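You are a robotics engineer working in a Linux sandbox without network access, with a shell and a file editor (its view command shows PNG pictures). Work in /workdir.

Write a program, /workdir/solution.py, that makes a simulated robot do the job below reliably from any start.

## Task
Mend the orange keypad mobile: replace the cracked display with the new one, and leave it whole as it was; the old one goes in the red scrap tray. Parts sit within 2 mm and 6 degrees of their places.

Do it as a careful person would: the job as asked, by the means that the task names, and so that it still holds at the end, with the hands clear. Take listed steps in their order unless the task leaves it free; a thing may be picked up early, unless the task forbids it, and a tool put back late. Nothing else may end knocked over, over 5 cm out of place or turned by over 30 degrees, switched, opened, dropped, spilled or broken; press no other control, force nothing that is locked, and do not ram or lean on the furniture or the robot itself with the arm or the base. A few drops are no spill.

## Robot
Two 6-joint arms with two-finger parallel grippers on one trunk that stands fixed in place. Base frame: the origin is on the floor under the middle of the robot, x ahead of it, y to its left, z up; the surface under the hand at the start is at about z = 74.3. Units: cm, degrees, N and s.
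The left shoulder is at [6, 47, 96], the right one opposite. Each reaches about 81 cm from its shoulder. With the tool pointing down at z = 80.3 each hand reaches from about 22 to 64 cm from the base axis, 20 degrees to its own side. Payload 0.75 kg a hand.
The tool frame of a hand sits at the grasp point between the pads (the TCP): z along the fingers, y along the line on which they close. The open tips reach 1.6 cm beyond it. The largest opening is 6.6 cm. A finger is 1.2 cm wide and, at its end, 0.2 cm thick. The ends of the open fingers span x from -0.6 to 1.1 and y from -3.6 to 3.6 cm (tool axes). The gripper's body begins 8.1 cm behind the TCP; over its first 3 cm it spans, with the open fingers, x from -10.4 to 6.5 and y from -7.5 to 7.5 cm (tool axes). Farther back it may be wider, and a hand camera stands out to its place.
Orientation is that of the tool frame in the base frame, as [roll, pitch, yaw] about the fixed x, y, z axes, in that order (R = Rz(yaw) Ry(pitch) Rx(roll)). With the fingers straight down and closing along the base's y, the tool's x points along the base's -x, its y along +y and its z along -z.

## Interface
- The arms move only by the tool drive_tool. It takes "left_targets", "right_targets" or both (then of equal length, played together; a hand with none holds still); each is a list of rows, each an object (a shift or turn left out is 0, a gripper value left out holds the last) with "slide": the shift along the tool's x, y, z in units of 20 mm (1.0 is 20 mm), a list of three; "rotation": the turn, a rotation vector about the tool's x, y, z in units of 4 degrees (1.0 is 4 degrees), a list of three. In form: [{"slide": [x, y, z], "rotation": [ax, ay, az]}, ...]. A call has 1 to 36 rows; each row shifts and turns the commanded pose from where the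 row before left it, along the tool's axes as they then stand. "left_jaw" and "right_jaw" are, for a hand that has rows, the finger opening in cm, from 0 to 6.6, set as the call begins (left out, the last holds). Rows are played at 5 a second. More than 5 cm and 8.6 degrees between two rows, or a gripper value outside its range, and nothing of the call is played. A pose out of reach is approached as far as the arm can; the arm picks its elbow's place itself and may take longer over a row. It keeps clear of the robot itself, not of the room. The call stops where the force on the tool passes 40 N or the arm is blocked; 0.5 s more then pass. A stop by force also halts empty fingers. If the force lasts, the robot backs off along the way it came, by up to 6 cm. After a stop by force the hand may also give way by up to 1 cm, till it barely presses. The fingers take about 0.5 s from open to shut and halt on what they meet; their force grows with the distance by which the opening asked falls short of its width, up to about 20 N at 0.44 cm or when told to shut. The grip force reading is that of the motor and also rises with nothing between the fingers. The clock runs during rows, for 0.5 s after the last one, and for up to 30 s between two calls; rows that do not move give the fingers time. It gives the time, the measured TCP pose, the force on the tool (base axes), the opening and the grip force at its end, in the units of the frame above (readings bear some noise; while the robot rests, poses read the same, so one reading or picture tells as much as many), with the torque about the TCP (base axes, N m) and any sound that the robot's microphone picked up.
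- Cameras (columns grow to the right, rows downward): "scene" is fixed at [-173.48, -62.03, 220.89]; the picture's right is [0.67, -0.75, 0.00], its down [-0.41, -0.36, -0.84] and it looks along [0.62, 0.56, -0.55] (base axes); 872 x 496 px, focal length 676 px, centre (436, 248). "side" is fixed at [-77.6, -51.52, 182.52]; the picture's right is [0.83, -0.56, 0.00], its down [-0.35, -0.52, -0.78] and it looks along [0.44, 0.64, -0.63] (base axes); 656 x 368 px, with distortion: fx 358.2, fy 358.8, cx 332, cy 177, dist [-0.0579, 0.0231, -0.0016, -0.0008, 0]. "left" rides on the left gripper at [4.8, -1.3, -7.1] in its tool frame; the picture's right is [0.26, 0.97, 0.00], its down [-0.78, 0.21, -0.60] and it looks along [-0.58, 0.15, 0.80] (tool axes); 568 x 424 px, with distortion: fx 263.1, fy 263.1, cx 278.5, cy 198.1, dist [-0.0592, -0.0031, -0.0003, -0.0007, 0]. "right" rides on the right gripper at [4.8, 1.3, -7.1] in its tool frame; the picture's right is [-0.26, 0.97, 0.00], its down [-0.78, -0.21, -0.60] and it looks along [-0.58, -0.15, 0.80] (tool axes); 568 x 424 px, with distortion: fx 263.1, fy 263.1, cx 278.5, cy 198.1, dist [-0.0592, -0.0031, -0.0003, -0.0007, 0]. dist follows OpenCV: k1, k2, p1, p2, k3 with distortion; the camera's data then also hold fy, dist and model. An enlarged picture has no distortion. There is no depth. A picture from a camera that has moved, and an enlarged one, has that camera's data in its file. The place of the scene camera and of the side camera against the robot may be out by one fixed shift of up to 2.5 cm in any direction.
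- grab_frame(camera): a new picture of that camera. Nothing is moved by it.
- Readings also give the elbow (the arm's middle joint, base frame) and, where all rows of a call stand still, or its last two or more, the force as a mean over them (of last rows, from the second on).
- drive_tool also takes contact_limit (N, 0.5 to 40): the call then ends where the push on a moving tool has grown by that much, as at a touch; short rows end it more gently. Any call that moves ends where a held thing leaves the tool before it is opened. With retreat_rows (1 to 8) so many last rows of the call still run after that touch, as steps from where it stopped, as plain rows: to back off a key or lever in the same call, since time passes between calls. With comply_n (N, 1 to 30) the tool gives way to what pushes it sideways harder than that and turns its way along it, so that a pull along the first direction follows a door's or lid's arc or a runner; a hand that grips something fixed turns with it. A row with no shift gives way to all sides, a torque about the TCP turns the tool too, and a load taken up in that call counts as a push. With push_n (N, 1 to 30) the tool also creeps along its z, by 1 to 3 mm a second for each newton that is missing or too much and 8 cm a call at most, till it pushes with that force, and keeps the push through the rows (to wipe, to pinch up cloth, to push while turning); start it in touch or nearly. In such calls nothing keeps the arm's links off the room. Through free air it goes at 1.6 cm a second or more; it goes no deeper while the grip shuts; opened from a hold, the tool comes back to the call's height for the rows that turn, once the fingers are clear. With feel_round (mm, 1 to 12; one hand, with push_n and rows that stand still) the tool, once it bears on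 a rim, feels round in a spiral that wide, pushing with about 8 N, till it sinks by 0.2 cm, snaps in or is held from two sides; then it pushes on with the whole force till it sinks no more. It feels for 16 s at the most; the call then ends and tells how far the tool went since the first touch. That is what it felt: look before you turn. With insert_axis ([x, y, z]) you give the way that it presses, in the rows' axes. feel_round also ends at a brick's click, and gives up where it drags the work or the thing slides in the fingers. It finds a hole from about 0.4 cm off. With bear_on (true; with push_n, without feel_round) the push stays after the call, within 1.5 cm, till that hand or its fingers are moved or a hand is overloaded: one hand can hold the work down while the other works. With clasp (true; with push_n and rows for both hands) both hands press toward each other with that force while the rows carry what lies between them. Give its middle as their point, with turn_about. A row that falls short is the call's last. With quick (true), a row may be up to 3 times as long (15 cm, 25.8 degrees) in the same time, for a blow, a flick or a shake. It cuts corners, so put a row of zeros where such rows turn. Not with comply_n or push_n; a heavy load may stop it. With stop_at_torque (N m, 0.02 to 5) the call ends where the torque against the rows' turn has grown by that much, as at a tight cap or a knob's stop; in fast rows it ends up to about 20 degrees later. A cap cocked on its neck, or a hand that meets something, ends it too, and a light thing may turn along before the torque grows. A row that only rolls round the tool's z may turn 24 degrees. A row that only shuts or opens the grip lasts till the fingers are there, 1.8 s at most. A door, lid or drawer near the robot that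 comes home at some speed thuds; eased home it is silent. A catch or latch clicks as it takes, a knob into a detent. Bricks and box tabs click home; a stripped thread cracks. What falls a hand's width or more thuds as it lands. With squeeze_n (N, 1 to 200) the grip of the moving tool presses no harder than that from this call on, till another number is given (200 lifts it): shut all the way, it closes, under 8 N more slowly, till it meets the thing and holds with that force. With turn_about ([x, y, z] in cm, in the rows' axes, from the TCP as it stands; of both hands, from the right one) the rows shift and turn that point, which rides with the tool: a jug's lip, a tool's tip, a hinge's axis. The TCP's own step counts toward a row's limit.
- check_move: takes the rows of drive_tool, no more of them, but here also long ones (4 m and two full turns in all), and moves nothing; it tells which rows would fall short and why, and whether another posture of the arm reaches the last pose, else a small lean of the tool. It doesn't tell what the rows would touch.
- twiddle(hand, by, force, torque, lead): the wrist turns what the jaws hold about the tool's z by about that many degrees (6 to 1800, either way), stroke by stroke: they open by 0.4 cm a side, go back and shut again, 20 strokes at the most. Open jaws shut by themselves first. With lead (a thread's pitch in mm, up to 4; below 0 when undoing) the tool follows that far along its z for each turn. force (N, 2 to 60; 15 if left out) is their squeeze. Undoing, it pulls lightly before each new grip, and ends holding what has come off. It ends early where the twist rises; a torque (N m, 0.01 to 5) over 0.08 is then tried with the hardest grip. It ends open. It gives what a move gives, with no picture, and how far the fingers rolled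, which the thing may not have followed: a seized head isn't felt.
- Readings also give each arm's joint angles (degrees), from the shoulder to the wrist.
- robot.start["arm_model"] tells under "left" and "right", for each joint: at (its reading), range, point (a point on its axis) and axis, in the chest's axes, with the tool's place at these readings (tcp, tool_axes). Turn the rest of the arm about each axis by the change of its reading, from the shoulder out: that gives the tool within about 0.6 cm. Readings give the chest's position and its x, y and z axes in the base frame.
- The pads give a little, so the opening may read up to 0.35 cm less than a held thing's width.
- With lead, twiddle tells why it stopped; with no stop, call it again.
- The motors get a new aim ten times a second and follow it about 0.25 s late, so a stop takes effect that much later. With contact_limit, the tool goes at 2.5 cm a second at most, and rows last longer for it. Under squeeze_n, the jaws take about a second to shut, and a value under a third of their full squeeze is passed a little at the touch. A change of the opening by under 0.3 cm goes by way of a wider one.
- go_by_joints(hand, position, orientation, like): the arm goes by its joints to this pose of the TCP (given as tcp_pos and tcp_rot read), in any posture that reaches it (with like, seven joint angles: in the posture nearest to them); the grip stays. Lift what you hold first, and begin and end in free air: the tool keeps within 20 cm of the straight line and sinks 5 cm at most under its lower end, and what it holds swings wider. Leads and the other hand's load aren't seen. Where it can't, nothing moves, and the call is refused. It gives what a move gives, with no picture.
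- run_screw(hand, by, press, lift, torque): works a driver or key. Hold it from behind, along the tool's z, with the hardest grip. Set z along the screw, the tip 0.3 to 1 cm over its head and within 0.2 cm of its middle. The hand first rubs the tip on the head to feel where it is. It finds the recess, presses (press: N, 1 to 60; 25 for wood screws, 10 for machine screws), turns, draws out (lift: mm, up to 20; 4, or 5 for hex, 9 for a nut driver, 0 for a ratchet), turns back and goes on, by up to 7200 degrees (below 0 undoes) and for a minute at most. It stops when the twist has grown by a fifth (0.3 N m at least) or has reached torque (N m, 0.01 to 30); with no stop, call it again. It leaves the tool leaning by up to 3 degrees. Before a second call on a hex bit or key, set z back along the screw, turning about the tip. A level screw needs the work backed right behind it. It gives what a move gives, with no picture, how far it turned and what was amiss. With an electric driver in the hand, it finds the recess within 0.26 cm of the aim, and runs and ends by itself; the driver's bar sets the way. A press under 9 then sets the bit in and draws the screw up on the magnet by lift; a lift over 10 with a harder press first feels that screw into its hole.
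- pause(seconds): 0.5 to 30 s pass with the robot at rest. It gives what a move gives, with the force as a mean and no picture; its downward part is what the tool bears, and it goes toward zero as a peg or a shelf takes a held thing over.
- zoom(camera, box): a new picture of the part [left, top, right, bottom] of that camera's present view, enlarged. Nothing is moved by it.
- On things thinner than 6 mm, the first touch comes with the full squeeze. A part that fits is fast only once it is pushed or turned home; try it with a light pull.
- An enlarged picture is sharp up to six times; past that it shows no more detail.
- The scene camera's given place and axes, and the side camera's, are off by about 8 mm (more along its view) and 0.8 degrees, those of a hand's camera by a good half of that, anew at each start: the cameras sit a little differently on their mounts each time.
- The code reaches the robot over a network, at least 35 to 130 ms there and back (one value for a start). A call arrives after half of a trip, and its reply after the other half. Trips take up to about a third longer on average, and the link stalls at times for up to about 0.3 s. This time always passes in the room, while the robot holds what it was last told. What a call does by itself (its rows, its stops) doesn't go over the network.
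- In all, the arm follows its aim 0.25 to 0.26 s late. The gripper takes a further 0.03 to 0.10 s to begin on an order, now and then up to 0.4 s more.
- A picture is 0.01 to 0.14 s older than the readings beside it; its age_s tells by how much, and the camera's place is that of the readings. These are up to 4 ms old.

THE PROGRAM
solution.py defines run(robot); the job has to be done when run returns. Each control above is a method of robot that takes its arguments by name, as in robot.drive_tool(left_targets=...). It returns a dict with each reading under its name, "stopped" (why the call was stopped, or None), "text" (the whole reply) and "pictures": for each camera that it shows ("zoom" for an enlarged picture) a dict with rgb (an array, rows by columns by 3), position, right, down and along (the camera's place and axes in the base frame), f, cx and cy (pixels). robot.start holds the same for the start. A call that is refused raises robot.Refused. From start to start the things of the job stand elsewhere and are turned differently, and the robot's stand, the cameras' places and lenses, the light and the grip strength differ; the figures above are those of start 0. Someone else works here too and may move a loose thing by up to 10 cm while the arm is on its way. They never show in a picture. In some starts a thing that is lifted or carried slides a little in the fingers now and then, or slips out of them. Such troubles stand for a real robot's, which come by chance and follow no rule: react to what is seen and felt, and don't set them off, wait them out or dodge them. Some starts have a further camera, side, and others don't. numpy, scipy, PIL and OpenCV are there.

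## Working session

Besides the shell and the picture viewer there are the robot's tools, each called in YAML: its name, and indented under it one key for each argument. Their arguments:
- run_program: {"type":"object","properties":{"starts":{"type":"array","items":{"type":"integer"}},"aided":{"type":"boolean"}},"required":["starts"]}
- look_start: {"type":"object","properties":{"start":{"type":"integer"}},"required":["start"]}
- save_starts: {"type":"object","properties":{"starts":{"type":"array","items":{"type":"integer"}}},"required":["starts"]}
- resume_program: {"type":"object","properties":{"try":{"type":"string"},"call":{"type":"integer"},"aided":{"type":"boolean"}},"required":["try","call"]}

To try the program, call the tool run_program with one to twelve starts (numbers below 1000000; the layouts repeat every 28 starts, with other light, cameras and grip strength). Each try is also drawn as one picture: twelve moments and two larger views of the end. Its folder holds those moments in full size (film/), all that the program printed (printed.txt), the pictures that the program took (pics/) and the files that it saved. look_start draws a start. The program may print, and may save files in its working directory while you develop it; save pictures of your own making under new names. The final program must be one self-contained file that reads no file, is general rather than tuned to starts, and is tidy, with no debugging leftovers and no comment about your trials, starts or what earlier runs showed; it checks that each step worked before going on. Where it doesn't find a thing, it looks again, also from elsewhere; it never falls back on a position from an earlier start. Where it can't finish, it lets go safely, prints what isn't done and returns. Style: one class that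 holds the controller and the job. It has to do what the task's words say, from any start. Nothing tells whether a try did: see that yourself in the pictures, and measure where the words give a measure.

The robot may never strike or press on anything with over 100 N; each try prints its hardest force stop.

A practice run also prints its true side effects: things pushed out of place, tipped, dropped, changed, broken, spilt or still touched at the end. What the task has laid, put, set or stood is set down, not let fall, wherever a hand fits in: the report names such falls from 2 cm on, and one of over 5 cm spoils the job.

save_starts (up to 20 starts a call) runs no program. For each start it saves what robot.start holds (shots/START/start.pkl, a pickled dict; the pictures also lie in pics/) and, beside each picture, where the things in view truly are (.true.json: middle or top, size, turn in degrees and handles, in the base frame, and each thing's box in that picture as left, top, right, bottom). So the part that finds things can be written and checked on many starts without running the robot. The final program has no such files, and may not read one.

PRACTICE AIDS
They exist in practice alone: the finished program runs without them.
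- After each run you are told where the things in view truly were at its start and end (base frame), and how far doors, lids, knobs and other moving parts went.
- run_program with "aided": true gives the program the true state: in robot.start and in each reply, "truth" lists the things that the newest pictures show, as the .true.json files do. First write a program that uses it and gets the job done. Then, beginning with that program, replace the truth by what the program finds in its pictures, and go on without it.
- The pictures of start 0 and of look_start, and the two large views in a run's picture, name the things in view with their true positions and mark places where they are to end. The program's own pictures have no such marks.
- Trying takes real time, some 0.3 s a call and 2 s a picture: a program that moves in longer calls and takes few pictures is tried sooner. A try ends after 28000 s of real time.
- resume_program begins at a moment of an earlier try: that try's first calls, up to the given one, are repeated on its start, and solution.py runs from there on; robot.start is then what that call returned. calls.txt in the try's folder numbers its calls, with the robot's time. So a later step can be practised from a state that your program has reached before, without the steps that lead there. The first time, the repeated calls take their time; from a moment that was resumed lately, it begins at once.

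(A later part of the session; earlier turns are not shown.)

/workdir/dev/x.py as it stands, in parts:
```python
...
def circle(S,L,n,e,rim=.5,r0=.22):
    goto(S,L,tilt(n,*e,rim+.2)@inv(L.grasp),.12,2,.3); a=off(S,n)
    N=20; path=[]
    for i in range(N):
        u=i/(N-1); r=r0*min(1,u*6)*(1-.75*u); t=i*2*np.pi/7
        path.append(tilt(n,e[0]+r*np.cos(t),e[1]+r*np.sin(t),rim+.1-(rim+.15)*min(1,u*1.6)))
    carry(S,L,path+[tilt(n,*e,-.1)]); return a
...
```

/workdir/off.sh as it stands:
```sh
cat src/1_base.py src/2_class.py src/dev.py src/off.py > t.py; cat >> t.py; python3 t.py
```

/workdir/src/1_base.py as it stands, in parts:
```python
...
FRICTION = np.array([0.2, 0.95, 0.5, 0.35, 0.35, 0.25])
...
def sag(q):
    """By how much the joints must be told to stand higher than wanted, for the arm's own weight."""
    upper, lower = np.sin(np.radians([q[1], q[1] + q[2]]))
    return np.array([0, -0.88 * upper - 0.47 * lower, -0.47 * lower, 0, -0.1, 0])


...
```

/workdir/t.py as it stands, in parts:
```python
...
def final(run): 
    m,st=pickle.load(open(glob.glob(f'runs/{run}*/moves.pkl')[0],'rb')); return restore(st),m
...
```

```bash
cd /workdir && sed -n '/== pick cover/,$p' runs/025*/log.txt | cut -c1-170 | awk '/PRINT/{n++} n<3' | sed 's/  */ /g'
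```

```text
== pick cover from seat t=80.3 call 35 cpu 32 left at [0. 0. 0.4] dir 0 lean 15 cost 0.0
 p16 fix l ok 669/673 jump [0.05 0.1 0.11 0.11 0.01 0.02] tip [-0.08 -0.32 3.74]
 settle 1 [0.11 0.07 0.05 0.03]
 settle 4 [-0.06 0.12 0. -0.15]
 shut w 5.31 tip [-0.06 0.03 1.9 ]
 ! 93.5 None ['heard: pop']
 p17 see cover ok sh0.99 n471 col0.47 [-0.03 -0. 2.29 0.08 0.48 -0.18] d [-0.01 0.01 -0.04 0.18 -0.01 -0.03] TRUE 0.0,0.0 z2.2..3.2 y0 t0
 held w 5.31 grasp off [ 0.05 -0.02 -0.04 -0.08 -0.06 0.24] clicks 1
 carry to [-1.5 -8.75 -2. 0. 0. 0. ]
 p18 fix l ok 84/104 jump [ 0.03 -0.01 -0.06 -0.02 0.04 -0.04] tip [-1.6 -8.93 -0.19]
 p19 see cover ok sh1.00 n473 col0.49 [-1.55 -8.95 -0.61 -0.12 0.09 -0.26] d [ 0. 0. 0.01 -0.08 -0.06 0.02] TRUE -1.5,-9.0 z-0.6..0.3 y0 t0
 settle 1 [ 0.08 -0.03 -0.2 -0.12]
 let go [-1.43 -8.73 -2.05 0.1 -0.09 -0.28] F [0.6, 1.2, 12.1]
 p20 see cover ok sh1.00 n499 col0.53 [-1.45 -8.76 -2.08 0.02 0.12 -0.33] d [-0.03 -0.03 -0.03 -0.08 0.21 -0.05] TRUE -1.4,-8.7 z-2.0..-1.1 y0 t0
== pick battery from seat t=103.5 call 53 cpu 35 left at [0. 0. 0.69] dir 0 lean 15 cost 0.0
 p21 fix l ok 353/406 jump [-0.01 0.01 0.02 -0.16 0.01 0.04] tip [-3.09 -0.14 3. ]
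 settle 2 [ 0.01 -0.02 -0.16 -0.04]
 settle 1 [ 0.03 0.05 -0.04 0.03]
 shut w 3.9 tip [-2.79 0. 1.67]
 p22 see battery ok sh0.84 n151 col0.50 [-2.94 -0.08 1.93 -0.25 2.04 0.04] d [-0.07 -0.03 -0.03 -0.06 1.65 0.32] TRUE -2.9,-0.1 z2.0..3.1 y0 t0
 held w 3.9 grasp off [-0.1 -0.03 -0.01 -0.03 1.57 0.25] clicks 1
 carry to [ 9.75 -8. -2. 0. 0. 0. ]
 p23 fix l FAILED 19/31 jump [0. 0. 0. 0. 0. 0.] tip [ 9.72 -8.19 0.03]
 p24 see battery ok sh0.80 n145 col0.55 [ 9.65 -8.2 -0.62 0.29 -0.27 -0.13] d [ 0.01 0.01 0.04 0.14 -0.72 -0.09] TRUE 9.7,-8.1 z-0.6..0.5 y0 t1
 settle 1 [-0.08 -0.1 -0.07 0.04]
 let go [10.03 -7.78 -1.9 0.48 -0.57 0.13] F [-0.4, -0.8, 0.7]
 p25 see battery ok sh0.86 n177 col0.44 [10.05 -7.78 -2.01 -0.11 0.09 0.08] d [ 0.02 -0. -0.11 -0.59 0.66 -0.05] TRUE 10.1,-7.7 z-2.0..-1.0 y0 t0
== pick speaker from seat t=124.7 call 69 cpu 38 right at [0. 0. 0.67] dir 180 lean 15 cost 0.7
 p26 fix r FAILED 42/493 jump [0. 0. 0. 0. 0. 0.] tip [ 3.37 -0.11 3.5 ]
 p27 fix r ok 448/586 jump [-0.55 0.03 -0.03 0.58 -0.44 -0.08] tip [ 2.82 -0.08 3.46]
 settle 2 [ 0.04 0.02 0.07 -0.19]
 settle 1 [-0.04 -0.04 -0.09 -0.1 ]
 shut w 2.92 tip [3.3 0.09 1.82]
 p28 see speaker ok sh0.65 n74 col0.39 [ 3.06 0.37 2.5 -0.45 -0.46 -0.05] d [-0.05 0.07 0.17 -0.93 -0.77 0.01] TRUE 3.1,0.3 z2.6..3.6 y0 t1
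 p28 see speaker ok sh0.81 n92 col0.40 [ 3.02 0.39 2.56 -0.08 1.22 0.1 ] d [-0.09 0.08 0.23 -0.55 0.9 0.16] TRUE 3.1,0.3 z2.6..3.6 y0 t1
 held w 2.92 grasp off [-0.02 -0.01 0.08 -0.53 1.09 0.12] clicks 1
 carry to [11.25 -1.25 -2. 0. 0. 0. ]
 p29 fix r ok 68/80 jump [ 0.08 0.06 0.07 0.09 0.06 -0.07] tip [11.41 -1.21 1.19]
 p30 see speaker ok sh0.87 n98 col0.54 [11.42 -1.21 0.63 -0.2 -0.92 -0.43] d [ 0.02 0. 0.03 0.08 -1.34 -0.16] TRUE 11.5,-1.3 z0.6..1.7 y-1 t1
 settle 1 [ 0.02 -0.18 -0.18 0.31]
 let go [11.25 -1.3 -1.93 0.03 0.01 0.04] F [-5.7, -4.2, 6.4]
 p31 see speaker ok sh0.91 n117 col0.76 [11.29 -1.26 -1.99 0.57 -0.43 -0.03] d [ 0.04 0.04 -0.06 0.54 -0.44 -0.07] TRUE 11.2,-1.3 z-2.0..-1.0 y0 t0
== pick camera from seat t=154.5 call 87 cpu 42 right at [-0.08 0. 0.67] dir 180 lean 15 cost 0.0
 p32 fix r ok 242/312 jump [-0.06 -0.05 0.02 -0.13 -0.14 -0.09] tip [ 5.18 -0.23 3.12]
 settle 1 [ 0.02 -0.01 -0.21 0.25]
 settle 4 [ 0. -0.18 0.01 0.06]
 shut w 1.1 tip [5.22 0.02 1.66]
 ! 165.6 None ['heard: pop']
 p33 see camera ok sh0.80 n66 col0.61 [ 5.23 -0.05 1.94 0.1 0.7 0.11] d [ 0.02 -0.02 -0.1 0.27 1.22 -0.01] TRUE 5.2,0.0 z2.1..3.0 y0 t1
 held w 1.1 grasp off [-0.08 -0.04 -0.09 0.19 1.34 0.28] clicks 0
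 carry to [ 9. 6.25 -2. 0. 0. 0. ]
 p34 fix r ok 180/209 jump [ 0.02 0.06 0.06 0.17 -0.1 0.06] tip [9.07 6.45 0.31]
 p35 see camera ok sh0.90 n75 col0.67 [ 9.06 6.4 -0.5 0.34 2.07 0.07] d [-0.03 -0. -0.04 0.04 2.14 -0.01] TRUE 9.1,6.4 z-0.4..0.6 y0 t2
 settle 1 [ 0.03 -0.06 -0. 0.2 ]
 let go [ 8.74 6.42 -2.13 0.44 0.38 0.15] F [4.9, 2.8, 7.3]
 p36 see camera ok sh0.77 n78 col0.67 [ 8.82 6.42 -2.22 0.23 0.23 -1.13] d [ 0.08 0. -0.09 -0.2 -0.16 -1.29] TRUE 8.8,6.4 z-2.0..-1.1 y1 t0
== pick frame from seat t=175.4 call 105 cpu 45 left at [0. 0. 0.6] dir 0 lean 15 cost 0.7
 p37 fix l ok 477/511 jump [-0.05 0.01 -0.03 -0.16 -0.08 0.04] tip [-0.25 -0.27 2.7 ]
 settle 1 [-0.11 0.02 -0.03 0.19]
 settle 1 [ 0.06 -0.04 0.03 0.14]
 ! 189.0 None ['heard: snap']
 shut w 5.36 tip [0.03 0.05 0.99]
 ! 190.6 None ['heard: pop']
 p38 see frame ok sh0.87 n213 col0.55 [-0.09 -0.11 1.29 0.39 -0.25 0.07] d [-0.05 0.05 0.03 0.4 -0.64 0.1 ] TRUE 0.0,-0.1 z1.3..2.7 y0 t0
 held w 5.36 grasp off [-0.08 -0.01 -0.03 0.29 -0.39 -0.06] clicks 0
 carry to [-5.25 8.5 -2. 0. 0. 0. ]
 p39 fix l ok 75/121 jump [ 0. -0.06 -0.05 0.16 -0.1 -0.16] tip [-5.2 8.48 0.16]
 p40 see frame ok sh0.95 n289 col0.31 [-5.28 8.46 -0.48 -0.24 -0.03 -0.25] d [ 0. -0.01 -0.01 -0.25 0.25 -0.11] TRUE -5.2,8.5 z-0.5..1.1 y0 t1
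 settle 1 [-0.01 -0.19 -0.35 -0.06]
 let go [-5.05 8.49 -2.03 0.06 -0.22 -0.33] F [-7.2, 5.4, 2.4]
 p41 see frame ok sh0.93 n360 col0.43 [-5.04 8.44 -2.07 -0.57 -0.14 -0.39] d [ 0.01 -0.05 -0.03 -0.63 0.07 -0.06] TRUE -5.0,8.5 z-2.0..-0.6 y0 t0
== pick board from seat t=200.8 call 121 cpu 48 left at [1.2 0. 0.28] dir 0 lean 15 cost 0.0
 p42 fix l ok 427/549 jump [0.04 0.05 0.06 0.03 0.18 0.11] tip [ 1.23 -0.21 3.14]
 settle 1 [ 0.12 0.19 0.08 -0.11]
 settle 3 [0. 0.03 0.02 0.21]
 shut w 2.99 tip [ 1.26 -0.01 1.22]
 p43 see board ok sh0.82 n126 col0.37 [-0.09 0.05 2.19 0.45 -0.44 0.33] d [ 0.03 0.01 0.16 0.27 -0.62 0. ] TRUE -0.1,0.0 z2.1..2.6 y0 t0
 held w 2.99 grasp off [-0.03 0.03 0.13 0.11 0.07 -0.24] clicks 0
 carry to [ -3.75 -16.25 -2. 0. 0. 0. ]
 p44 fix l FAILED 0/0 jump [0. 0. 0. 0. 0. 0.] tip [ -2.5 -16.31 -0.3 ]
 p45 see board ok sh0.52 n78 col0.18 [ -3.72 -16.23 -0.41 -0.1 -1.32 0.67] d [ 0.01 0.07 0.05 -0.25 -1.02 0.51] TRUE -3.8,-16.3 z-0.7..-0.1 y0 t0
 p45 see board ok sh0.58 n86 col0.18 [ -3.71 -16.21 -0.39 -0.26 -1.45 0.54] d [ 0.02 0.09 0.07 -0.41 -1.15 0.38] TRUE -3.8,-16.3 z-0.7..-0.1 y0 t0
 settle 1 [-0.04 -0. -0.13 -0.09]
 let go [ -3.76 -16.18 -1.79 -0.15 -0.15 -0.03] F [-3.9, 8.3, 20.8]
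 p46 see board ok sh0.82 n172 col0.28 [ -3.79 -16.43 -1.96 0.46 0.27 -0.48] d [-0.02 -0.24 -0.18 0.6 0.42 -0.46] TRUE -3.9,-16.4 z-2.0..-1.6 y-1 t0
== pick old from seat t=225.6 call 139 cpu 50 right at [0. 0. 0.17] dir 180 lean 15 cost 0.7
 p47 fix r ok 399/485 jump [ 0. -0.06 -0.09 -0.11 0.11 0.02] tip [ 3.15 -0.28 2.33]
 settle 1 [ 0.03 0.02 -0.23 0.18]
 settle 1 [ 0.06 -0.03 0.05 -0.05]
 shut w 4.13 tip [3.21 0.06 0.75]
 p48 see old ok sh0.99 n165 col0.31 [ 3.1 0.11 1.81 -0.54 0.05 0.06] d [-0.09 0.05 0.32 -0.57 0.35 0.09] TRUE 3.1,0.1 z1.8..2.4 y0 t0
 held w 4.13 grasp off [-0.1 -0.01 0.03 -0.34 0.26 0.15] clicks 0
 carry to [20.09 -6.24 -1.61 -0.04 -0.09 -1.24]
 p49 fix r FAILED 0/0 jump [0. 0. 0. 0. 0. 0.] tip [20.41 -6.12 1.72]
 p49 see tray ok sh0.97 n58 col0.36 [20.12 -6.28 -2.04 -0.11 -0.15 -0.69] d [ 0.03 -0.03 -0.02 -0.07 -0.06 0.55] TRUE 20.1,-6.2 z-2.0..0.4 y179 t0
 settle 1 [-0.01 -0.02 0.12 0.18]
 p50 see old ok sh0.98 n175 col0.34 [20.11 -6.29 1.71 0.02 -0.35 -0.53] d [ 0. 0. 0.01 0.14 -0.3 -0.02] TRUE 20.1,-6.2 z1.6..2.2 y-1 t1
 settle 1 [ 0.02 -0.05 -0.02 0.04]
 let go [20.18 -6.32 -1.57 -0.21 -0.23 -0.62] F [-5.9, -4.7, 11.1]
 p51 see old ok sh1.00 n214 col0.49 [20.21 -6.44 -1.55 -0.43 0.17 -0.91] d [ 0.03 -0.12 0.02 -0.22 0.39 -0.29] TRUE 20.2,-6.4 z-1.6..-1.1 y-1 t0
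== pick new from loose t=255.0 call 157 cpu 52 right at [-0.6 0. 0.17] dir 180 lean 15 cost 1.9
 p52 fix r FAILED 15/15 jump [0. 0. 0. 0. 0. 0.] tip [15.46 5.8 1.17]
 p53 see new BAD sh0.35 n66 col0.89 [16.06 6.07 -1.86 0.1 0.06 2.01] d [ 0.06 0. -0.31 0.56 12.72 0.75] TRUE 15.9,6.1 z-2.0..-0.3 y1 t13
 p53 see new ok sh0.92 n163 col0.93 [ 16.04 6.03 -1.31 -0.42 -12.86 1.13] d [ 0.17 -0.04 0.24 -0.2 -0.19 -0.09] TRUE 15.9,6.1 z-2.0..-0.3 y1 t13
 settle 1 [-0.01 0.06 -0.16 -0.04]
 settle 4 [-0.11 -0.08 -0. 0.08]
 shut w 4.06 tip [15.24 5.98 -1.21]
 p54 see new ok sh1.00 n149 col0.60 [ 16.01 5.91 -0.23 -1.49 -12.34 1.75] d [-0.04 -0.04 0.04 -0.72 0.65 0.58] TRUE 16.0,5.9 z-0.9..0.8 y2 t12
 held w 4.06 grasp off [ 0.12 -0. -0.06 -0.73 0.41 0.6 ] clicks 0
 insert 267.6
 carry to [3.2 0. 0.3 0. 0. 0. ]
 -> [-0.04 -0.09 1.85 -0.04 0.05 -0.03] aim [-0. -0. 1.7] F [-5.6, -6.2, 0.1]
 p55 fix r ok 233/247 jump [-0.02 0.01 -0.02 -0.01 0. -0.02] tip [ 2.42 -0.06 2.36]
 p55 see new ok sh1.00 n134 col0.64 [ 3.13 -0.08 2.15 -0.26 0.43 -0.05] d [-0.01 -0. 0.02 -0.21 0.38 0. ] TRUE 3.2,-0.1 z2.1..2.6 y0 t0
 -> [ 0.1 0.01 0.86 -0.13 -0.26 -0.16] aim [0. 0. 0.9] F [-5.3, -5.5, 0.4]
 -> [-0.13 0.07 0.97 0.24 0.16 -0.16] aim [0. 0. 0.9] F [6.9, 8.6, -3.0]
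 -> [ 0.1 -0.29 0.87 -0.7 -0.49 0.08] aim [0. 0. 0.9] F [-3.3, -2.4, -1.7]
 -> [ 0.06 0.02 0.83 0.16 -0.25 0.17] aim [0. 0. 0.9] F [2.2, 2.8, -1.9]
 settle 4 [ 0.06 0.01 -0.07 0.17]
 -> [-0.08 0.04 0.8 0.14 0.15 -0.13] aim [0. 0. 0.53] F [0.8, 0.5, 2.3]
 -> [-0. -0.02 0.43 0.05 0.05 0. ] aim [0. 0. 0.5] F [-0.9, 0.4, 0.4]
 -> [-0.07 0.04 0.22 0.05 -0.05 0.1 ] aim [0. 0. 0.13] F [-6.1, -5.5, 1.2]
 -> [-0.11 0.05 0.17 0.05 0.05 0.1 ] aim [ 0. 0. -0.08] F [1.8, 1.2, 2.0]
 -> [-0.1 0.07 0.34 -0.14 -0.06 0.04] aim [ 0. 0. -0.1] F [0.9, 0.7, 1.1]
 bear [0.3] tip [2.45 0.03 0.6 ] F [-7.5, -8.4, 2.6] clicks 0
 p56 fix r ok 188/245 jump [ 0.03 -0.01 -0. -0.02 -0.02 0.01] tip [2.48 0.02 0.6 ]
 p56 see new ok sh0.94 n140 col0.77 [ 3.21 -0. 0.37 -0.58 -0.61 0.05] d [ 0.02 -0.01 -0.04 -0.23 -0.32 -0.05] TRUE 3.2,0.0 z0.3..0.9 y0 t1
 let go [ 3.21 -0. 0.37 -0.58 -0.61 0.05] F [-7.5, -8.4, 2.6]
 p57 fix r ok 260/336 jump [-0. -0.03 0.01 -0.04 0.03 -0. ] tip [2.34 0.2 2.87]
 p57 see new ok sh0.95 n155 col0.81 [ 3.2 0. 0.35 -0.34 0.25 -0.04] d [-0. 0. -0.01 0.24 0.86 -0.09] TRUE 3.2,0.0 z0.3..0.8 y0 t0
== pick board from mat t=286.9 call 184 cpu 55 right at [1.2 0. 0.28] dir 180 lean 15 cost 0.0
 p58 fix r FAILED 0/0 jump [0. 0. 0. 0. 0. 0.] tip [ -2.71 -16.71 1.4 ]
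 p59 see board ok sh0.77 n135 col0.29 [ -3.84 -16.51 -1.75 -0.16 0.11 -0.61] d [-0.05 -0.08 0.21 -0.61 -0.16 -0.13] TRUE -3.9,-16.4 z-2.0..-1.6 y-1 t0
 p59 see board ok sh0.77 n135 col0.29 [ -3.84 -16.51 -1.73 -0.69 0.09 -0.68] d [-0.05 -0.08 0.23 -1.15 -0.19 -0.2 ] TRUE -3.9,-16.4 z-2.0..-1.6 y-1 t0
 settle 1 [ 0.03 -0.03 -0.11 0.04]
 settle 3 [-0.02 0.06 0.05 0.23]
 shut w 2.96 tip [ -2.66 -16.5 -1.39]
 p60 see board BAD sh0.45 n56 col0.17 [ -3.63 -16.59 -0.84 -0.47 0.82 -0.68] d [ 0.02 0.03 0.03 -0.06 1.23 -0.22] TRUE -3.7,-16.6 z-1.1..-0.6 y0 t0
 p60 see board BAD sh0.44 n58 col0.18 [ -3.63 -16.12 -0.88 -0.32 -0.12 0.1 ] d [ 0.02 0.51 -0. 0.1 0.29 0.55] TRUE -3.7,-16.6 z-1.1..-0.6 y0 t0
 held w 2.96 grasp off [ 0.03 -0.01 -0.08 -0.11 -0.04 -0.53] clicks 0
 insert 299.0
 carry to [0. 0. 0.9 0. 0. 0. ]
 -> [ 0.19 0.02 1.23 -0.27 -0.13 -0.22] aim [ 0. -0. 1.1] F [-6.6, -7.3, 1.0]
 p61 fix r ok 161/163 jump [ 0.01 0.02 -0.02 0.08 0.14 0.02] tip [1.37 0.06 2.46]
 p61 see board ok sh0.93 n116 col0.64 [ 0.21 0.05 2.11 -0.3 0.79 -0.04] d [ 0.02 0.01 0. -0.11 0.78 0.17] TRUE 0.2,0.0 z2.0..2.5 y0 t0
 -> [ 0.14 -0.11 0.82 -0.23 -0.3 -0.16] aim [0. 0. 0.7] F [-7.1, -8.0, 1.1]
 -> [-0.21 0.18 0.77 0.22 0.33 -0.28] aim [0. 0. 0.7] F [1.2, 1.5, 0.5]
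 -> [ 0.01 0.01 0.54 -0.14 -0.2 0.02] aim [0. 0. 0.7] F [7.5, 8.3, -2.1]
 -> [ 0.08 -0.03 0.6 -0.05 -0.19 -0. ] aim [0. 0. 0.7] F [4.4, 4.7, -3.6]
 settle 4 [ 0.08 -0.02 -0.09 -0. ]
 -> [-0.09 0.03 0.38 0.12 0.22 0.06] aim [0. 0. 0.3] F [-3.8, -3.0, 1.0]
 -> [-0.06 0.02 0.14 -0.15 -0.1 0.12] aim [0. 0. 0.08] F [3.3, 1.6, 6.7]
 -> [ 0.08 0.04 0.07 -0.04 -0.29 0.1 ] aim [ 0. 0. -0.1] F [3.8, 4.3, -2.6]
 bear [0.3] tip [1.22 0.03 1.32] F [-2.8, -1.6, 2.6] clicks 0
 p62 fix r ok 181/187 jump [ 0.01 -0.02 -0.01 0.05 0.05 -0.02] tip [1.23 0.01 1.32]
 p62 see board ok sh0.91 n114 col0.52 [ 0.07 -0. 1.09 -0.14 -1.67 0.6 ] d [-0.02 -0. 0.14 -0.15 -1.42 0.51] TRUE 0.1,0.0 z0.9..1.4 y0 t0
 let go [ 0.07 -0. 1.09 -0.14 -1.67 0.6 ] F [-2.8, -1.6, 2.6]
 p63 fix r ok 210/217 jump [-0.01 -0.02 0.01 -0.01 0.05 0.03] tip [1.47 0.14 3.33]
 p63 see board ok sh0.80 n137 col0.56 [ 0.08 0.01 0.98 -0.45 0.1 0.39] d [ 0.01 0.01 -0.11 -0.3 1.77 -0.21] TRUE 0.1,0.0 z0.9..1.3 y0 t0
== pick frame from mat t=316.3 call 208 cpu 58 left at [0. 0. 0.6] dir 0 lean 15 cost 0.7
 p64 fix l ok 189/208 jump [-0.03 -0.03 -0.06 0.31 -0.06 -0.29] tip [-5.04 8. 1.5 ]
 p65 see frame ok sh0.96 n347 col0.39 [-5.07 8.42 -2.03 -0.02 -0.01 -0.5 ] d [-0.03 -0.02 0.03 0.55 0.14 -0.1 ] TRUE -5.0,8.5 z-2.0..-0.6 y0 t0
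 settle 1 [ 0.09 -0.08 0.04 -0.12]
 settle 1 [ 0.07 0. 0.02 -0.14]
 shut w 5.34 tip [-5.02 8.54 -1.37]
 p66 see frame ok sh0.94 n287 col0.27 [-5.09 8.6 -0.95 0.43 0.11 -0.16] d [-0. 0.11 0.05 0.37 0.04 0.03] TRUE -5.1,8.6 z-0.9..0.6 y0 t0
 held w 5.34 grasp off [-0.06 -0.01 -0.02 0.1 -0.04 0.2 ] clicks 0
 insert 332.0
 carry to [0. 0. 0.33 0. 0. 0. ]
 -> [ 0.06 -0.02 1.51 0.19 0.36 -0.08] aim [0. 0. 1.69] F [7.2, -6.9, -2.7]
 p67 fix l ok 128/178 jump [-0.07 0.02 -0.01 -0.03 -0.09 0.25] tip [0.05 0.01 2.44]
 p67 see frame ok sh0.88 n234 col0.53 [-0.01 0.01 1.84 0.62 0.06 0.25] d [-0. 0.01 0.01 0.47 -0.21 0.09] TRUE 0.1,0.0 z1.8..3.3 y0 t0
 -> [-0.1 -0.08 0.81 -0.04 0.27 0.09] aim [0. 0. 1.] F [-6.1, 4.9, 1.0]
 -> [-0. -0. 1.03 -0.33 -0.13 -0.09] aim [0. 0. 1.] F [-1.8, 1.1, -1.6]
 settle 2 [-0. 0. 0.03 -0.09]
 -> [-0.22 0.09 0.68 0.35 0.27 -0.01] aim [0. 0. 0.73] F [-1.1, 0.2, 1.5]
 -> [-0.07 -0.04 0.23 -0.13 0.18 0.08] aim [0. 0. 0.38] F [-4.0, 3.9, 0.5]
 ! 341.7 None ['heard: snap']
 -> [-0.06 0.03 -0.06 -0.03 0.08 -0.09] aim [ 0. 0. -0.07] F [-6.9, 6.8, 5.1]
 bear [0.3] tip [-0. 0.04 0.88] F [-6.1, 6.7, 7.9] clicks 1
 p68 fix l ok 214/222 jump [ 0.01 -0.03 0.05 -0.15 0.04 0.11] tip [0. 0.02 0.93]
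 p68 see frame ok sh0.83 n170 col0.61 [-0.06 0.01 0.35 -0.02 -0.47 0.04] d [-0. 0.01 0.02 0.15 -0.6 0.02] TRUE 0.0,0.0 z0.3..1.8 y0 t0
 let go [-0.06 0.01 0.35 -0.02 -0.47 0.04] F [-6.1, 6.7, 7.9]
 p69 fix l ok 241/250 jump [-0.01 0.02 0. -0.02 0.01 0.03] tip [-0.09 -0.02 2.63]
 p69 see frame ok sh0.81 n199 col0.67 [-0.04 -0. 0.34 0.09 -0.32 0.06] d [ 0.01 -0.01 -0.01 0.11 0.15 0.02] TRUE 0.0,0.0 z0.3..1.8 y0 t0
== pick camera from mat t=346.6 call 229 cpu 61 right at [-0.08 0. 0.67] dir 180 lean 15 cost 0.8
 p70 fix r ok 241/243 jump [-0.03 0.07 0.04 0.14 -0.02 0. ] tip [8.74 6.36 1.77]
 p71 see camera ok sh0.78 n79 col0.74 [ 8.79 6.39 -2.21 0.05 0.06 -2.04] d [-0.03 -0.03 0.01 -0.18 -0.17 -0.91] TRUE 8.8,6.4 z-2.0..-1.1 y1 t0
 p71 see camera ok sh0.84 n85 col0.75 [ 8.78 6.37 -2.31 -0.26 1.8 2.33] d [-0.04 -0.05 -0.09 -0.52 1.57 3.45] TRUE 8.8,6.4 z-2.0..-1.1 y1 t0
 settle 2 [-0.27 0.1 0.2 0.02]
 settle 1 [-0.04 -0.08 0.08 0.07]
 shut w 1.1 tip [ 8.74 6.25 -1.59]
 p72 see camera BAD sh0.18 n16 col0.37 [ 8.87 6.42 -1.02 -0.43 -0.43 -1.82] d [-0.02 0.04 -0.02 -0.3 -0.09 0.19] TRUE 8.8,6.2 z-0.7..0.3 y-1 t2
 p72 see camera ok sh0.85 n66 col0.70 [ 8.88 6.19 -0.98 0.03 -0.39 -2.04] d [-0.01 -0.19 0.02 0.16 -0.04 -0.02] TRUE 8.8,6.2 z-0.7..0.3 y-1 t2
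 held w 1.1 grasp off [-0.03 -0.05 0.08 0.38 -0.02 0.06] clicks 1
 insert 364.1
 carry to [5.2 0. 1. 0. 0. 0. ]
 -> [-0.15 -0.21 1.29 -0.21 -0.12 -0.22] aim [-0. 0. 1.45] F [7.0, 7.4, -1.4]
 p73 fix r ok 146/177 jump [ 0.01 -0.06 0. -0.22 -0.16 -0.03] tip [ 5.01 -0.21 2.89]
 p73 see camera ok sh0.89 n67 col0.63 [ 5.04 -0.28 2.25 -0.31 1.01 -0.34] d [-0.01 -0.01 -0.04 0.12 1.3 -0.08] TRUE 5.0,-0.2 z2.5..3.5 y1 t2
 -> [-0.02 -0.01 0.83 0.03 -0.07 -0.13] aim [-0. 0. 0.8] F [-6.5, -6.0, 0.8]
 settle 1 [-0.02 -0.01 0.03 -0.13]
 -> [-0.04 -0.11 0.47 -0.17 0.12 0.03] aim [-0. 0. 0.53] F [-0.4, -0.2, 2.0]
 -> [ 0.01 0.1 0.21 0.32 -0.16 0.21] aim [-0. 0. 0.17] F [-4.3, -4.6, 2.1]
 -> [-0.09 0.18 0.19 0.1 0.53 -0.13] aim [-0. 0. -0.09] F [0.4, -0.1, 8.2]
 -> [-0.08 0.17 0.18 0.21 0.34 -0.26] aim [-0. 0. -0.1] F [4.9, 4.5, 8.0]
 -> [-0.04 0.13 0.2 0.11 0.13 0.36] aim [-0. 0. -0.1] F [-4.3, -4.7, 5.5]
 bear [0.3] tip [5.11 0.2 1.82] F [-2.4, -1.6, 7.5] clicks 1
 p74 fix r ok 139/176 jump [ 0.03 0.01 -0.02 -0.05 -0.08 0.03] tip [5.14 0.21 1.8 ]
 p74 see camera ok sh0.84 n63 col0.64 [ 5.19 0.14 1.15 -0.03 0.09 0.43] d [ 0.01 -0.01 -0.02 0.1 0.16 -0. ] TRUE 5.1,0.2 z1.4..2.4 y1 t1
 let go [ 5.19 0.14 1.15 -0.03 0.09 0.43] F [-2.4, -1.6, 7.5]
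 p75 fix r ok 174/229 jump [-0.05 -0.02 0. -0.07 0.01 0. ] tip [5.31 0.22 3.59]
 p75 see camera BAD sh0.27 n27 col0.20 [ 5.17 -0.03 0.98 0.21 0.1 0.93] d [-0.03 -0.17 -0.17 0.24 0. 0.5 ] TRUE 5.2,0.0 z1.0..2.4 y2 t27
PRINT Trying again: the camera module is not to be seen in its seat.
 p76 fix r ok 444/535 jump [-0.01 0.01 -0. 0.06 0.01 0.16] tip [ 2.94 1.97 10.04]
 p77 see camera BAD sh0.00 n0 col0.00 [ 5.25 0. -2. -0. 0. -0. ] d [ 0. 0. -2.4 -0. 0. -0. ] TRUE 5.2,0.0 z1.0..2.4 y2 t27
 p77 see camera BAD sh0.30 n27 col0.23 [ 5.51 -0.38 0.42 -11.09 0.2 -1.57] d [ 0.26 -0.38 0.02 -11.09 0.2 -1.57] TRUE 5.2,0.0 z1.0..2.4 y2 t27
 p78 see camera BAD sh0.09 n10 col0.14 [31.53 3.67 -1.99 0.01 0.05 4. ] d [-0.47 0.17 -0.59 0.01 0.05 4. ] TRUE 5.2,0.0 z1.0..2.4 y2 t27
 p78 see camera BAD sh0.12 n13 col0.16 [31.02 2.57 -1.47 -0.82 1.71 8. ] d [-0.98 -0.93 -0.07 -0.82 1.71 8. ] TRUE 5.2,0.0 z1.0..2.4 y2 t27
 p79 see camera BAD sh0.13 n13 col0.13 [31.93 8.65 -1.99 0.01 -0.02 -7.9 ] d [-0.32 0.4 -0.59 0.01 -0.02 -7.9 ] TRUE 5.2,0.0 z1.0..2.4 y2 t27
 p79 see camera BAD sh0.14 n16 col0.66 [32.97 8.1 -1.45 1.27 0.64 8.01] d [ 0.72 -0.15 -0.05 1.27 0.64 8.01] TRUE 5.2,0.0 z1.0..2.4 y2 t27
 p80 fix r ok 505/545 jump [-0.02 0.02 0.12 0.08 0.24 -0.06] tip [ 7.1 3.34 17.03]
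 p81 see camera BAD sh0.12 n12 col0.19 [32.09 3.3 -2. -0. 0.03 8. ] d [-0.66 -0.2 -0.6 -0. 0.03 8. ] TRUE 5.2,0.0 z1.0..2.4 y2 t27
 p81 see camera BAD sh0.04 n4 col0.76 [33.72 3.19 -1.56 -1.05 11.92 -7.95] d [ 0.97 -0.31 -0.16 -1.05 11.92 -7.95] TRUE 5.2,0.0 z1.0..2.4 y2 t27
 p82 see camera BAD sh0.08 n8 col0.09 [32.41 -2.1 -2.01 -0. -0. 48. ] d [ 0.13 1.07 -0.61 -0. -0. 8. ] TRUE 5.2,0.0 z1.0..2.4 y2 t27
 p82 see camera BAD sh0.15 n15 col0.56 [33.5 -2.16 -1.58 -3.22 12.72 47.75] d [ 0.93 0.32 -0.18 1.29 12.69 7.92] TRUE 5.2,0.0 z1.0..2.4 y2 t27
 p83 see camera BAD sh0.08 n8 col0.01 [ 2.6 -23.35 -2.01 0. -0. 12. ] d [-0.63 0.92 -0.61 0. -0. -8. ] TRUE 5.2,0.0 z1.0..2.4 y2 t27
 p83 see camera BAD sh0.05 n5 col0.10 [ 3.68 -23.09 -1.24 3.39 -11.17 12.02] d [ 0.48 0.79 0.16 1.4 -11.58 -7.91] TRUE 5.2,0.0 z1.0..2.4 y2 t27
 p84 fix r ok 221/252 jump [ 0.05 0.03 -0.1 -0.02 -0.04 -0.09] tip [ 1.38 -10.76 12.98]
 p85 see camera BAD sh0.08 n8 col0.07 [31.78 -2.72 -2.01 -0. -0.01 52. ] d [ 0.32 1.01 -0.61 -0.01 -0.01 -8. ] 
 p85 see camera BAD sh0.16 n16 col0.75 [33.11 -3.21 -1.51 -5.22 9.46 67.88] d [ 0.55 -0.38 -0.11 0.2 10.19 8.04] 
 p86 see camera BAD sh0.10 n11 col0.32 [32.64 1.58 -1.99 -0. 0.01 22. ] d [ 0.04 -0.21 -0.59 -0. 0.01 -8. ] 
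 p86 see camera BAD sh0.10 n10 col0.47 [32.07 0.5 -1.29 -3.45 12.31 33.92] d [-1. -0.87 0.11 -0.14 12.6 4.04] 
 p87 see camera BAD sh0.08 n7 col0.01 [ 2.98 -23.92 -2. 0. 0. 12. ] d [ 0.65 0.38 -0.6 0. 0. -8. ] 
 p87 see camera BAD sh0.08 n7 col0.01 [ 2.9 -23.56 -1.42 0.13 -0.2 12. ] d [ 0.7 0.75 -0.02 0.1 -0.22 -8. ] 
 p88 fix r ok 76/81 jump [-0.02 -0.03 0.05 -0.1 0.05 -0.03] tip [15.41 6.21 13.62]
 p89 see camera BAD sh0.05 n6 col0.15 [32.17 3.65 -2. 0. 0. -8. ] d [-0.83 0.15 -0.6 0. 0. -8. ] TRUE 5.2,0.0 z1.0..2.4 y2 t27
 p89 see camera BAD sh0.04 n5 col0.74 [33.95 3.18 -1.44 -1.18 12.31 -7.94] d [ 0.95 -0.32 -0.04 -1.18 12.31 -7.94] TRUE 5.2,0.0 z1.0..2.4 y2 t27
 p90 see camera BAD sh0.08 n8 col0.08 [32.56 -2.07 -2.02 -0. -0. 48. ] d [ 0.1 0.81 -0.62 -0. -0. 8. ] TRUE 5.2,0.0 z1.0..2.4 y2 t27
 p90 see camera BAD sh0.12 n12 col0.57 [33.62 -2.28 -1.6 -4.12 14.46 31.59] d [ 0.78 -0.04 -0.2 1.06 14.82 -8.18] TRUE 5.2,0.0 z1.0..2.4 y2 t27
 p91 see camera BAD sh0.16 n16 col0.03 [ 13.4 -23.79 -2. 0.01 0.02 12. ] d [ 0.45 0.06 -0.6 0.01 0.02 -8. ] TRUE 5.2,0.0 z1.0..2.4 y2 t27
 p91 see camera BAD sh0.21 n22 col0.09 [ 13.39 -23.38 -1.24 -6.23 1.78 11.96] d [ 0.58 0.45 0.16 -5.82 2.83 -8.02] TRUE 5.2,0.0 z1.0..2.4 y2 t27
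 p92 fix l ok 456/528 jump [ 0.06 -0.11 -0.09 -0.04 0.03 -0.07] tip [-8.93 7.82 13.99]
 p93 see camera BAD sh0.08 n9 col0.11 [ -6.24 -23.4 -1.99 0.01 -0. 12. ] d [-0.28 -0.06 -0.59 0.01 -0. -8. ] TRUE 5.2,0.0 z1.0..2.4 y2 t27
 p93 see camera BAD sh0.09 n9 col0.13 [ -6.22 -22.95 -1.43 -11.52 -3.13 11.98] d [ -0.1 0.36 -0.03 -11.87 -1.08 -7.94] TRUE 5.2,0.0 z1.0..2.4 y2 t27
 p94 see camera BAD sh0.05 n6 col0.11 [ 4.69 -23.41 -1.99 0.01 -0. 27.99] d [ 0.92 -0.24 -0.59 0.01 -0.01 7.99] TRUE 5.2,0.0 z1.0..2.4 y2 t27
 p94 see camera BAD sh0.06 n7 col0.11 [ 4.36 -22.55 -1.34 0.45 -0.52 27.97] d [ 0.9 0.69 0.06 0.35 -0.59 7.97] TRUE 5.2,0.0 z1.0..2.4 y2 t27
 p95 see camera BAD sh0.00 n0 col0.00 [ 5.5 -0.25 -2. -0. 0. 0. ] d [ 0. 0. -2.4 -0. 0. 0. ] TRUE 5.2,0.0 z1.0..2.4 y2 t27
 p95 see camera ok sh0.71 n12 col0.50 [ 5.69 -0.5 0.32 13.86 -0.35 -0.04] d [ 0.19 -0.25 -0.08 13.86 -0.35 -0.04] TRUE 5.2,0.0 z1.0..2.4 y2 t27
== pick camera from loose t=417.4 call 279 cpu 88 right at [0. 0. 0.67] dir -90 lean 15 cost 10.0
 p96 fix r ok 313/339 jump [ 0.29 -0.33 -0.1 -0.18 0.16 0.1 ] tip [ 6.08 -1.44 3.59]
 p97 see camera BAD sh0.00 n0 col0.00 [ 5.69 -0.5 -2. 0. -0. -0.08] d [ -0.01 -0.56 -2.25 -13.86 0.34 -0.04] TRUE 5.2,0.0 z1.0..2.4 y2 t27
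 p97 see camera BAD sh0.00 n0 col0.16 [ 5.17 0.26 0.43 -0.83 11.98 -8.05] d [ -0.52 0.77 -0.07 -14.65 11.3 -9.42] TRUE 5.2,0.0 z1.0..2.4 y2 t27
PRINT Trying again: the camera module is not where it was.
 p98 fix r ok 413/499 jump [-0.24 0.29 0.06 0.54 -0.04 -0.02] tip [3.5 1.42 8.89]
 p99 see camera BAD sh0.11 n13 col0.12 [31.18 3.97 -2. -0.01 0.01 0. ] d [-0.57 0.72 -0.6 -0.01 0.01 0. ] TRUE 5.2,0.0 z1.0..2.4 y2 t27
 p99 see camera BAD sh0.06 n6 col0.33 [30.83 2.17 -1.16 0.82 11.95 7.97] d [-0.92 -1.08 0.24 0.82 11.95 7.97] TRUE 5.2,0.0 z1.0..2.4 y2 t27
 p100 see camera BAD sh0.00 n0 col0.00 [ 5.25 0. -2. -0. 0. -0. ] d [-0. 0. -2.4 -0. 0. -0. ] TRUE 5.2,0.0 z1.0..2.4 y2 t27
 p100 see camera ok sh0.91 n48 col0.47 [ 5.4 0.04 0.35 24.36 0.67 0.1 ] d [ 0.15 0.04 -0.05 24.36 0.67 0.1 ] TRUE 5.2,0.0 z1.0..2.4 y2 t27
```

```bash
cd /workdir && cat > mv.py <<'E'
def show(runs,maxstep=.5):
    import itertools
    M=[m for r in runs for m in final(r)[1] if m[1]<=maxstep]
    W,H=420,330; im=np.full((2*H,3*W,3),255,'u1')
    for j in range(6):
        ox,oy=j%3*W+W//2,j//3*H+H//2; k=90 if j==1 else 130
        cv2.line(im,(ox-W//2,oy),(ox+W//2,oy),(0,0,0)); cv2.line(im,(ox,oy-H//2),(ox,oy+H//2),(0,0,0)); cv2.putText(im,f'j{j}',(ox-W//2+3,oy-H//2+14),0,.5,(0,0,0))
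        for s in (1,-1):
            cv2.line(im,(ox-W//2,int(oy-s*k*FRICTION[j])),(ox+W//2,int(oy-s*k*FRICTION[j])),(190,190,190))
            for x in (.25,1,2.25): cv2.line(im,(int(ox+s*110*np.sqrt(x)),oy-4),(int(ox+s*110*np.sqrt(x)),oy+4),(0,0,0))
        for side,step,held,q0,qt,q,qc,e in M:
            mv=(q-q0)[j]; res=(qc-q-sag(q))[j]
            cv2.circle(im,(int(ox+np.clip(110*np.sign(mv)*np.sqrt(abs(mv)),-200,200)),int(oy-np.clip(k*res,-160,160))),2,(200,0,0) if side=='left' else (0,0,220),-1)
    cv2.imwrite('m.png',im[:,:,::-1])
E
(cat mv.py; echo "show(['025'])") | sh off.sh
```

```text
(no output)
```

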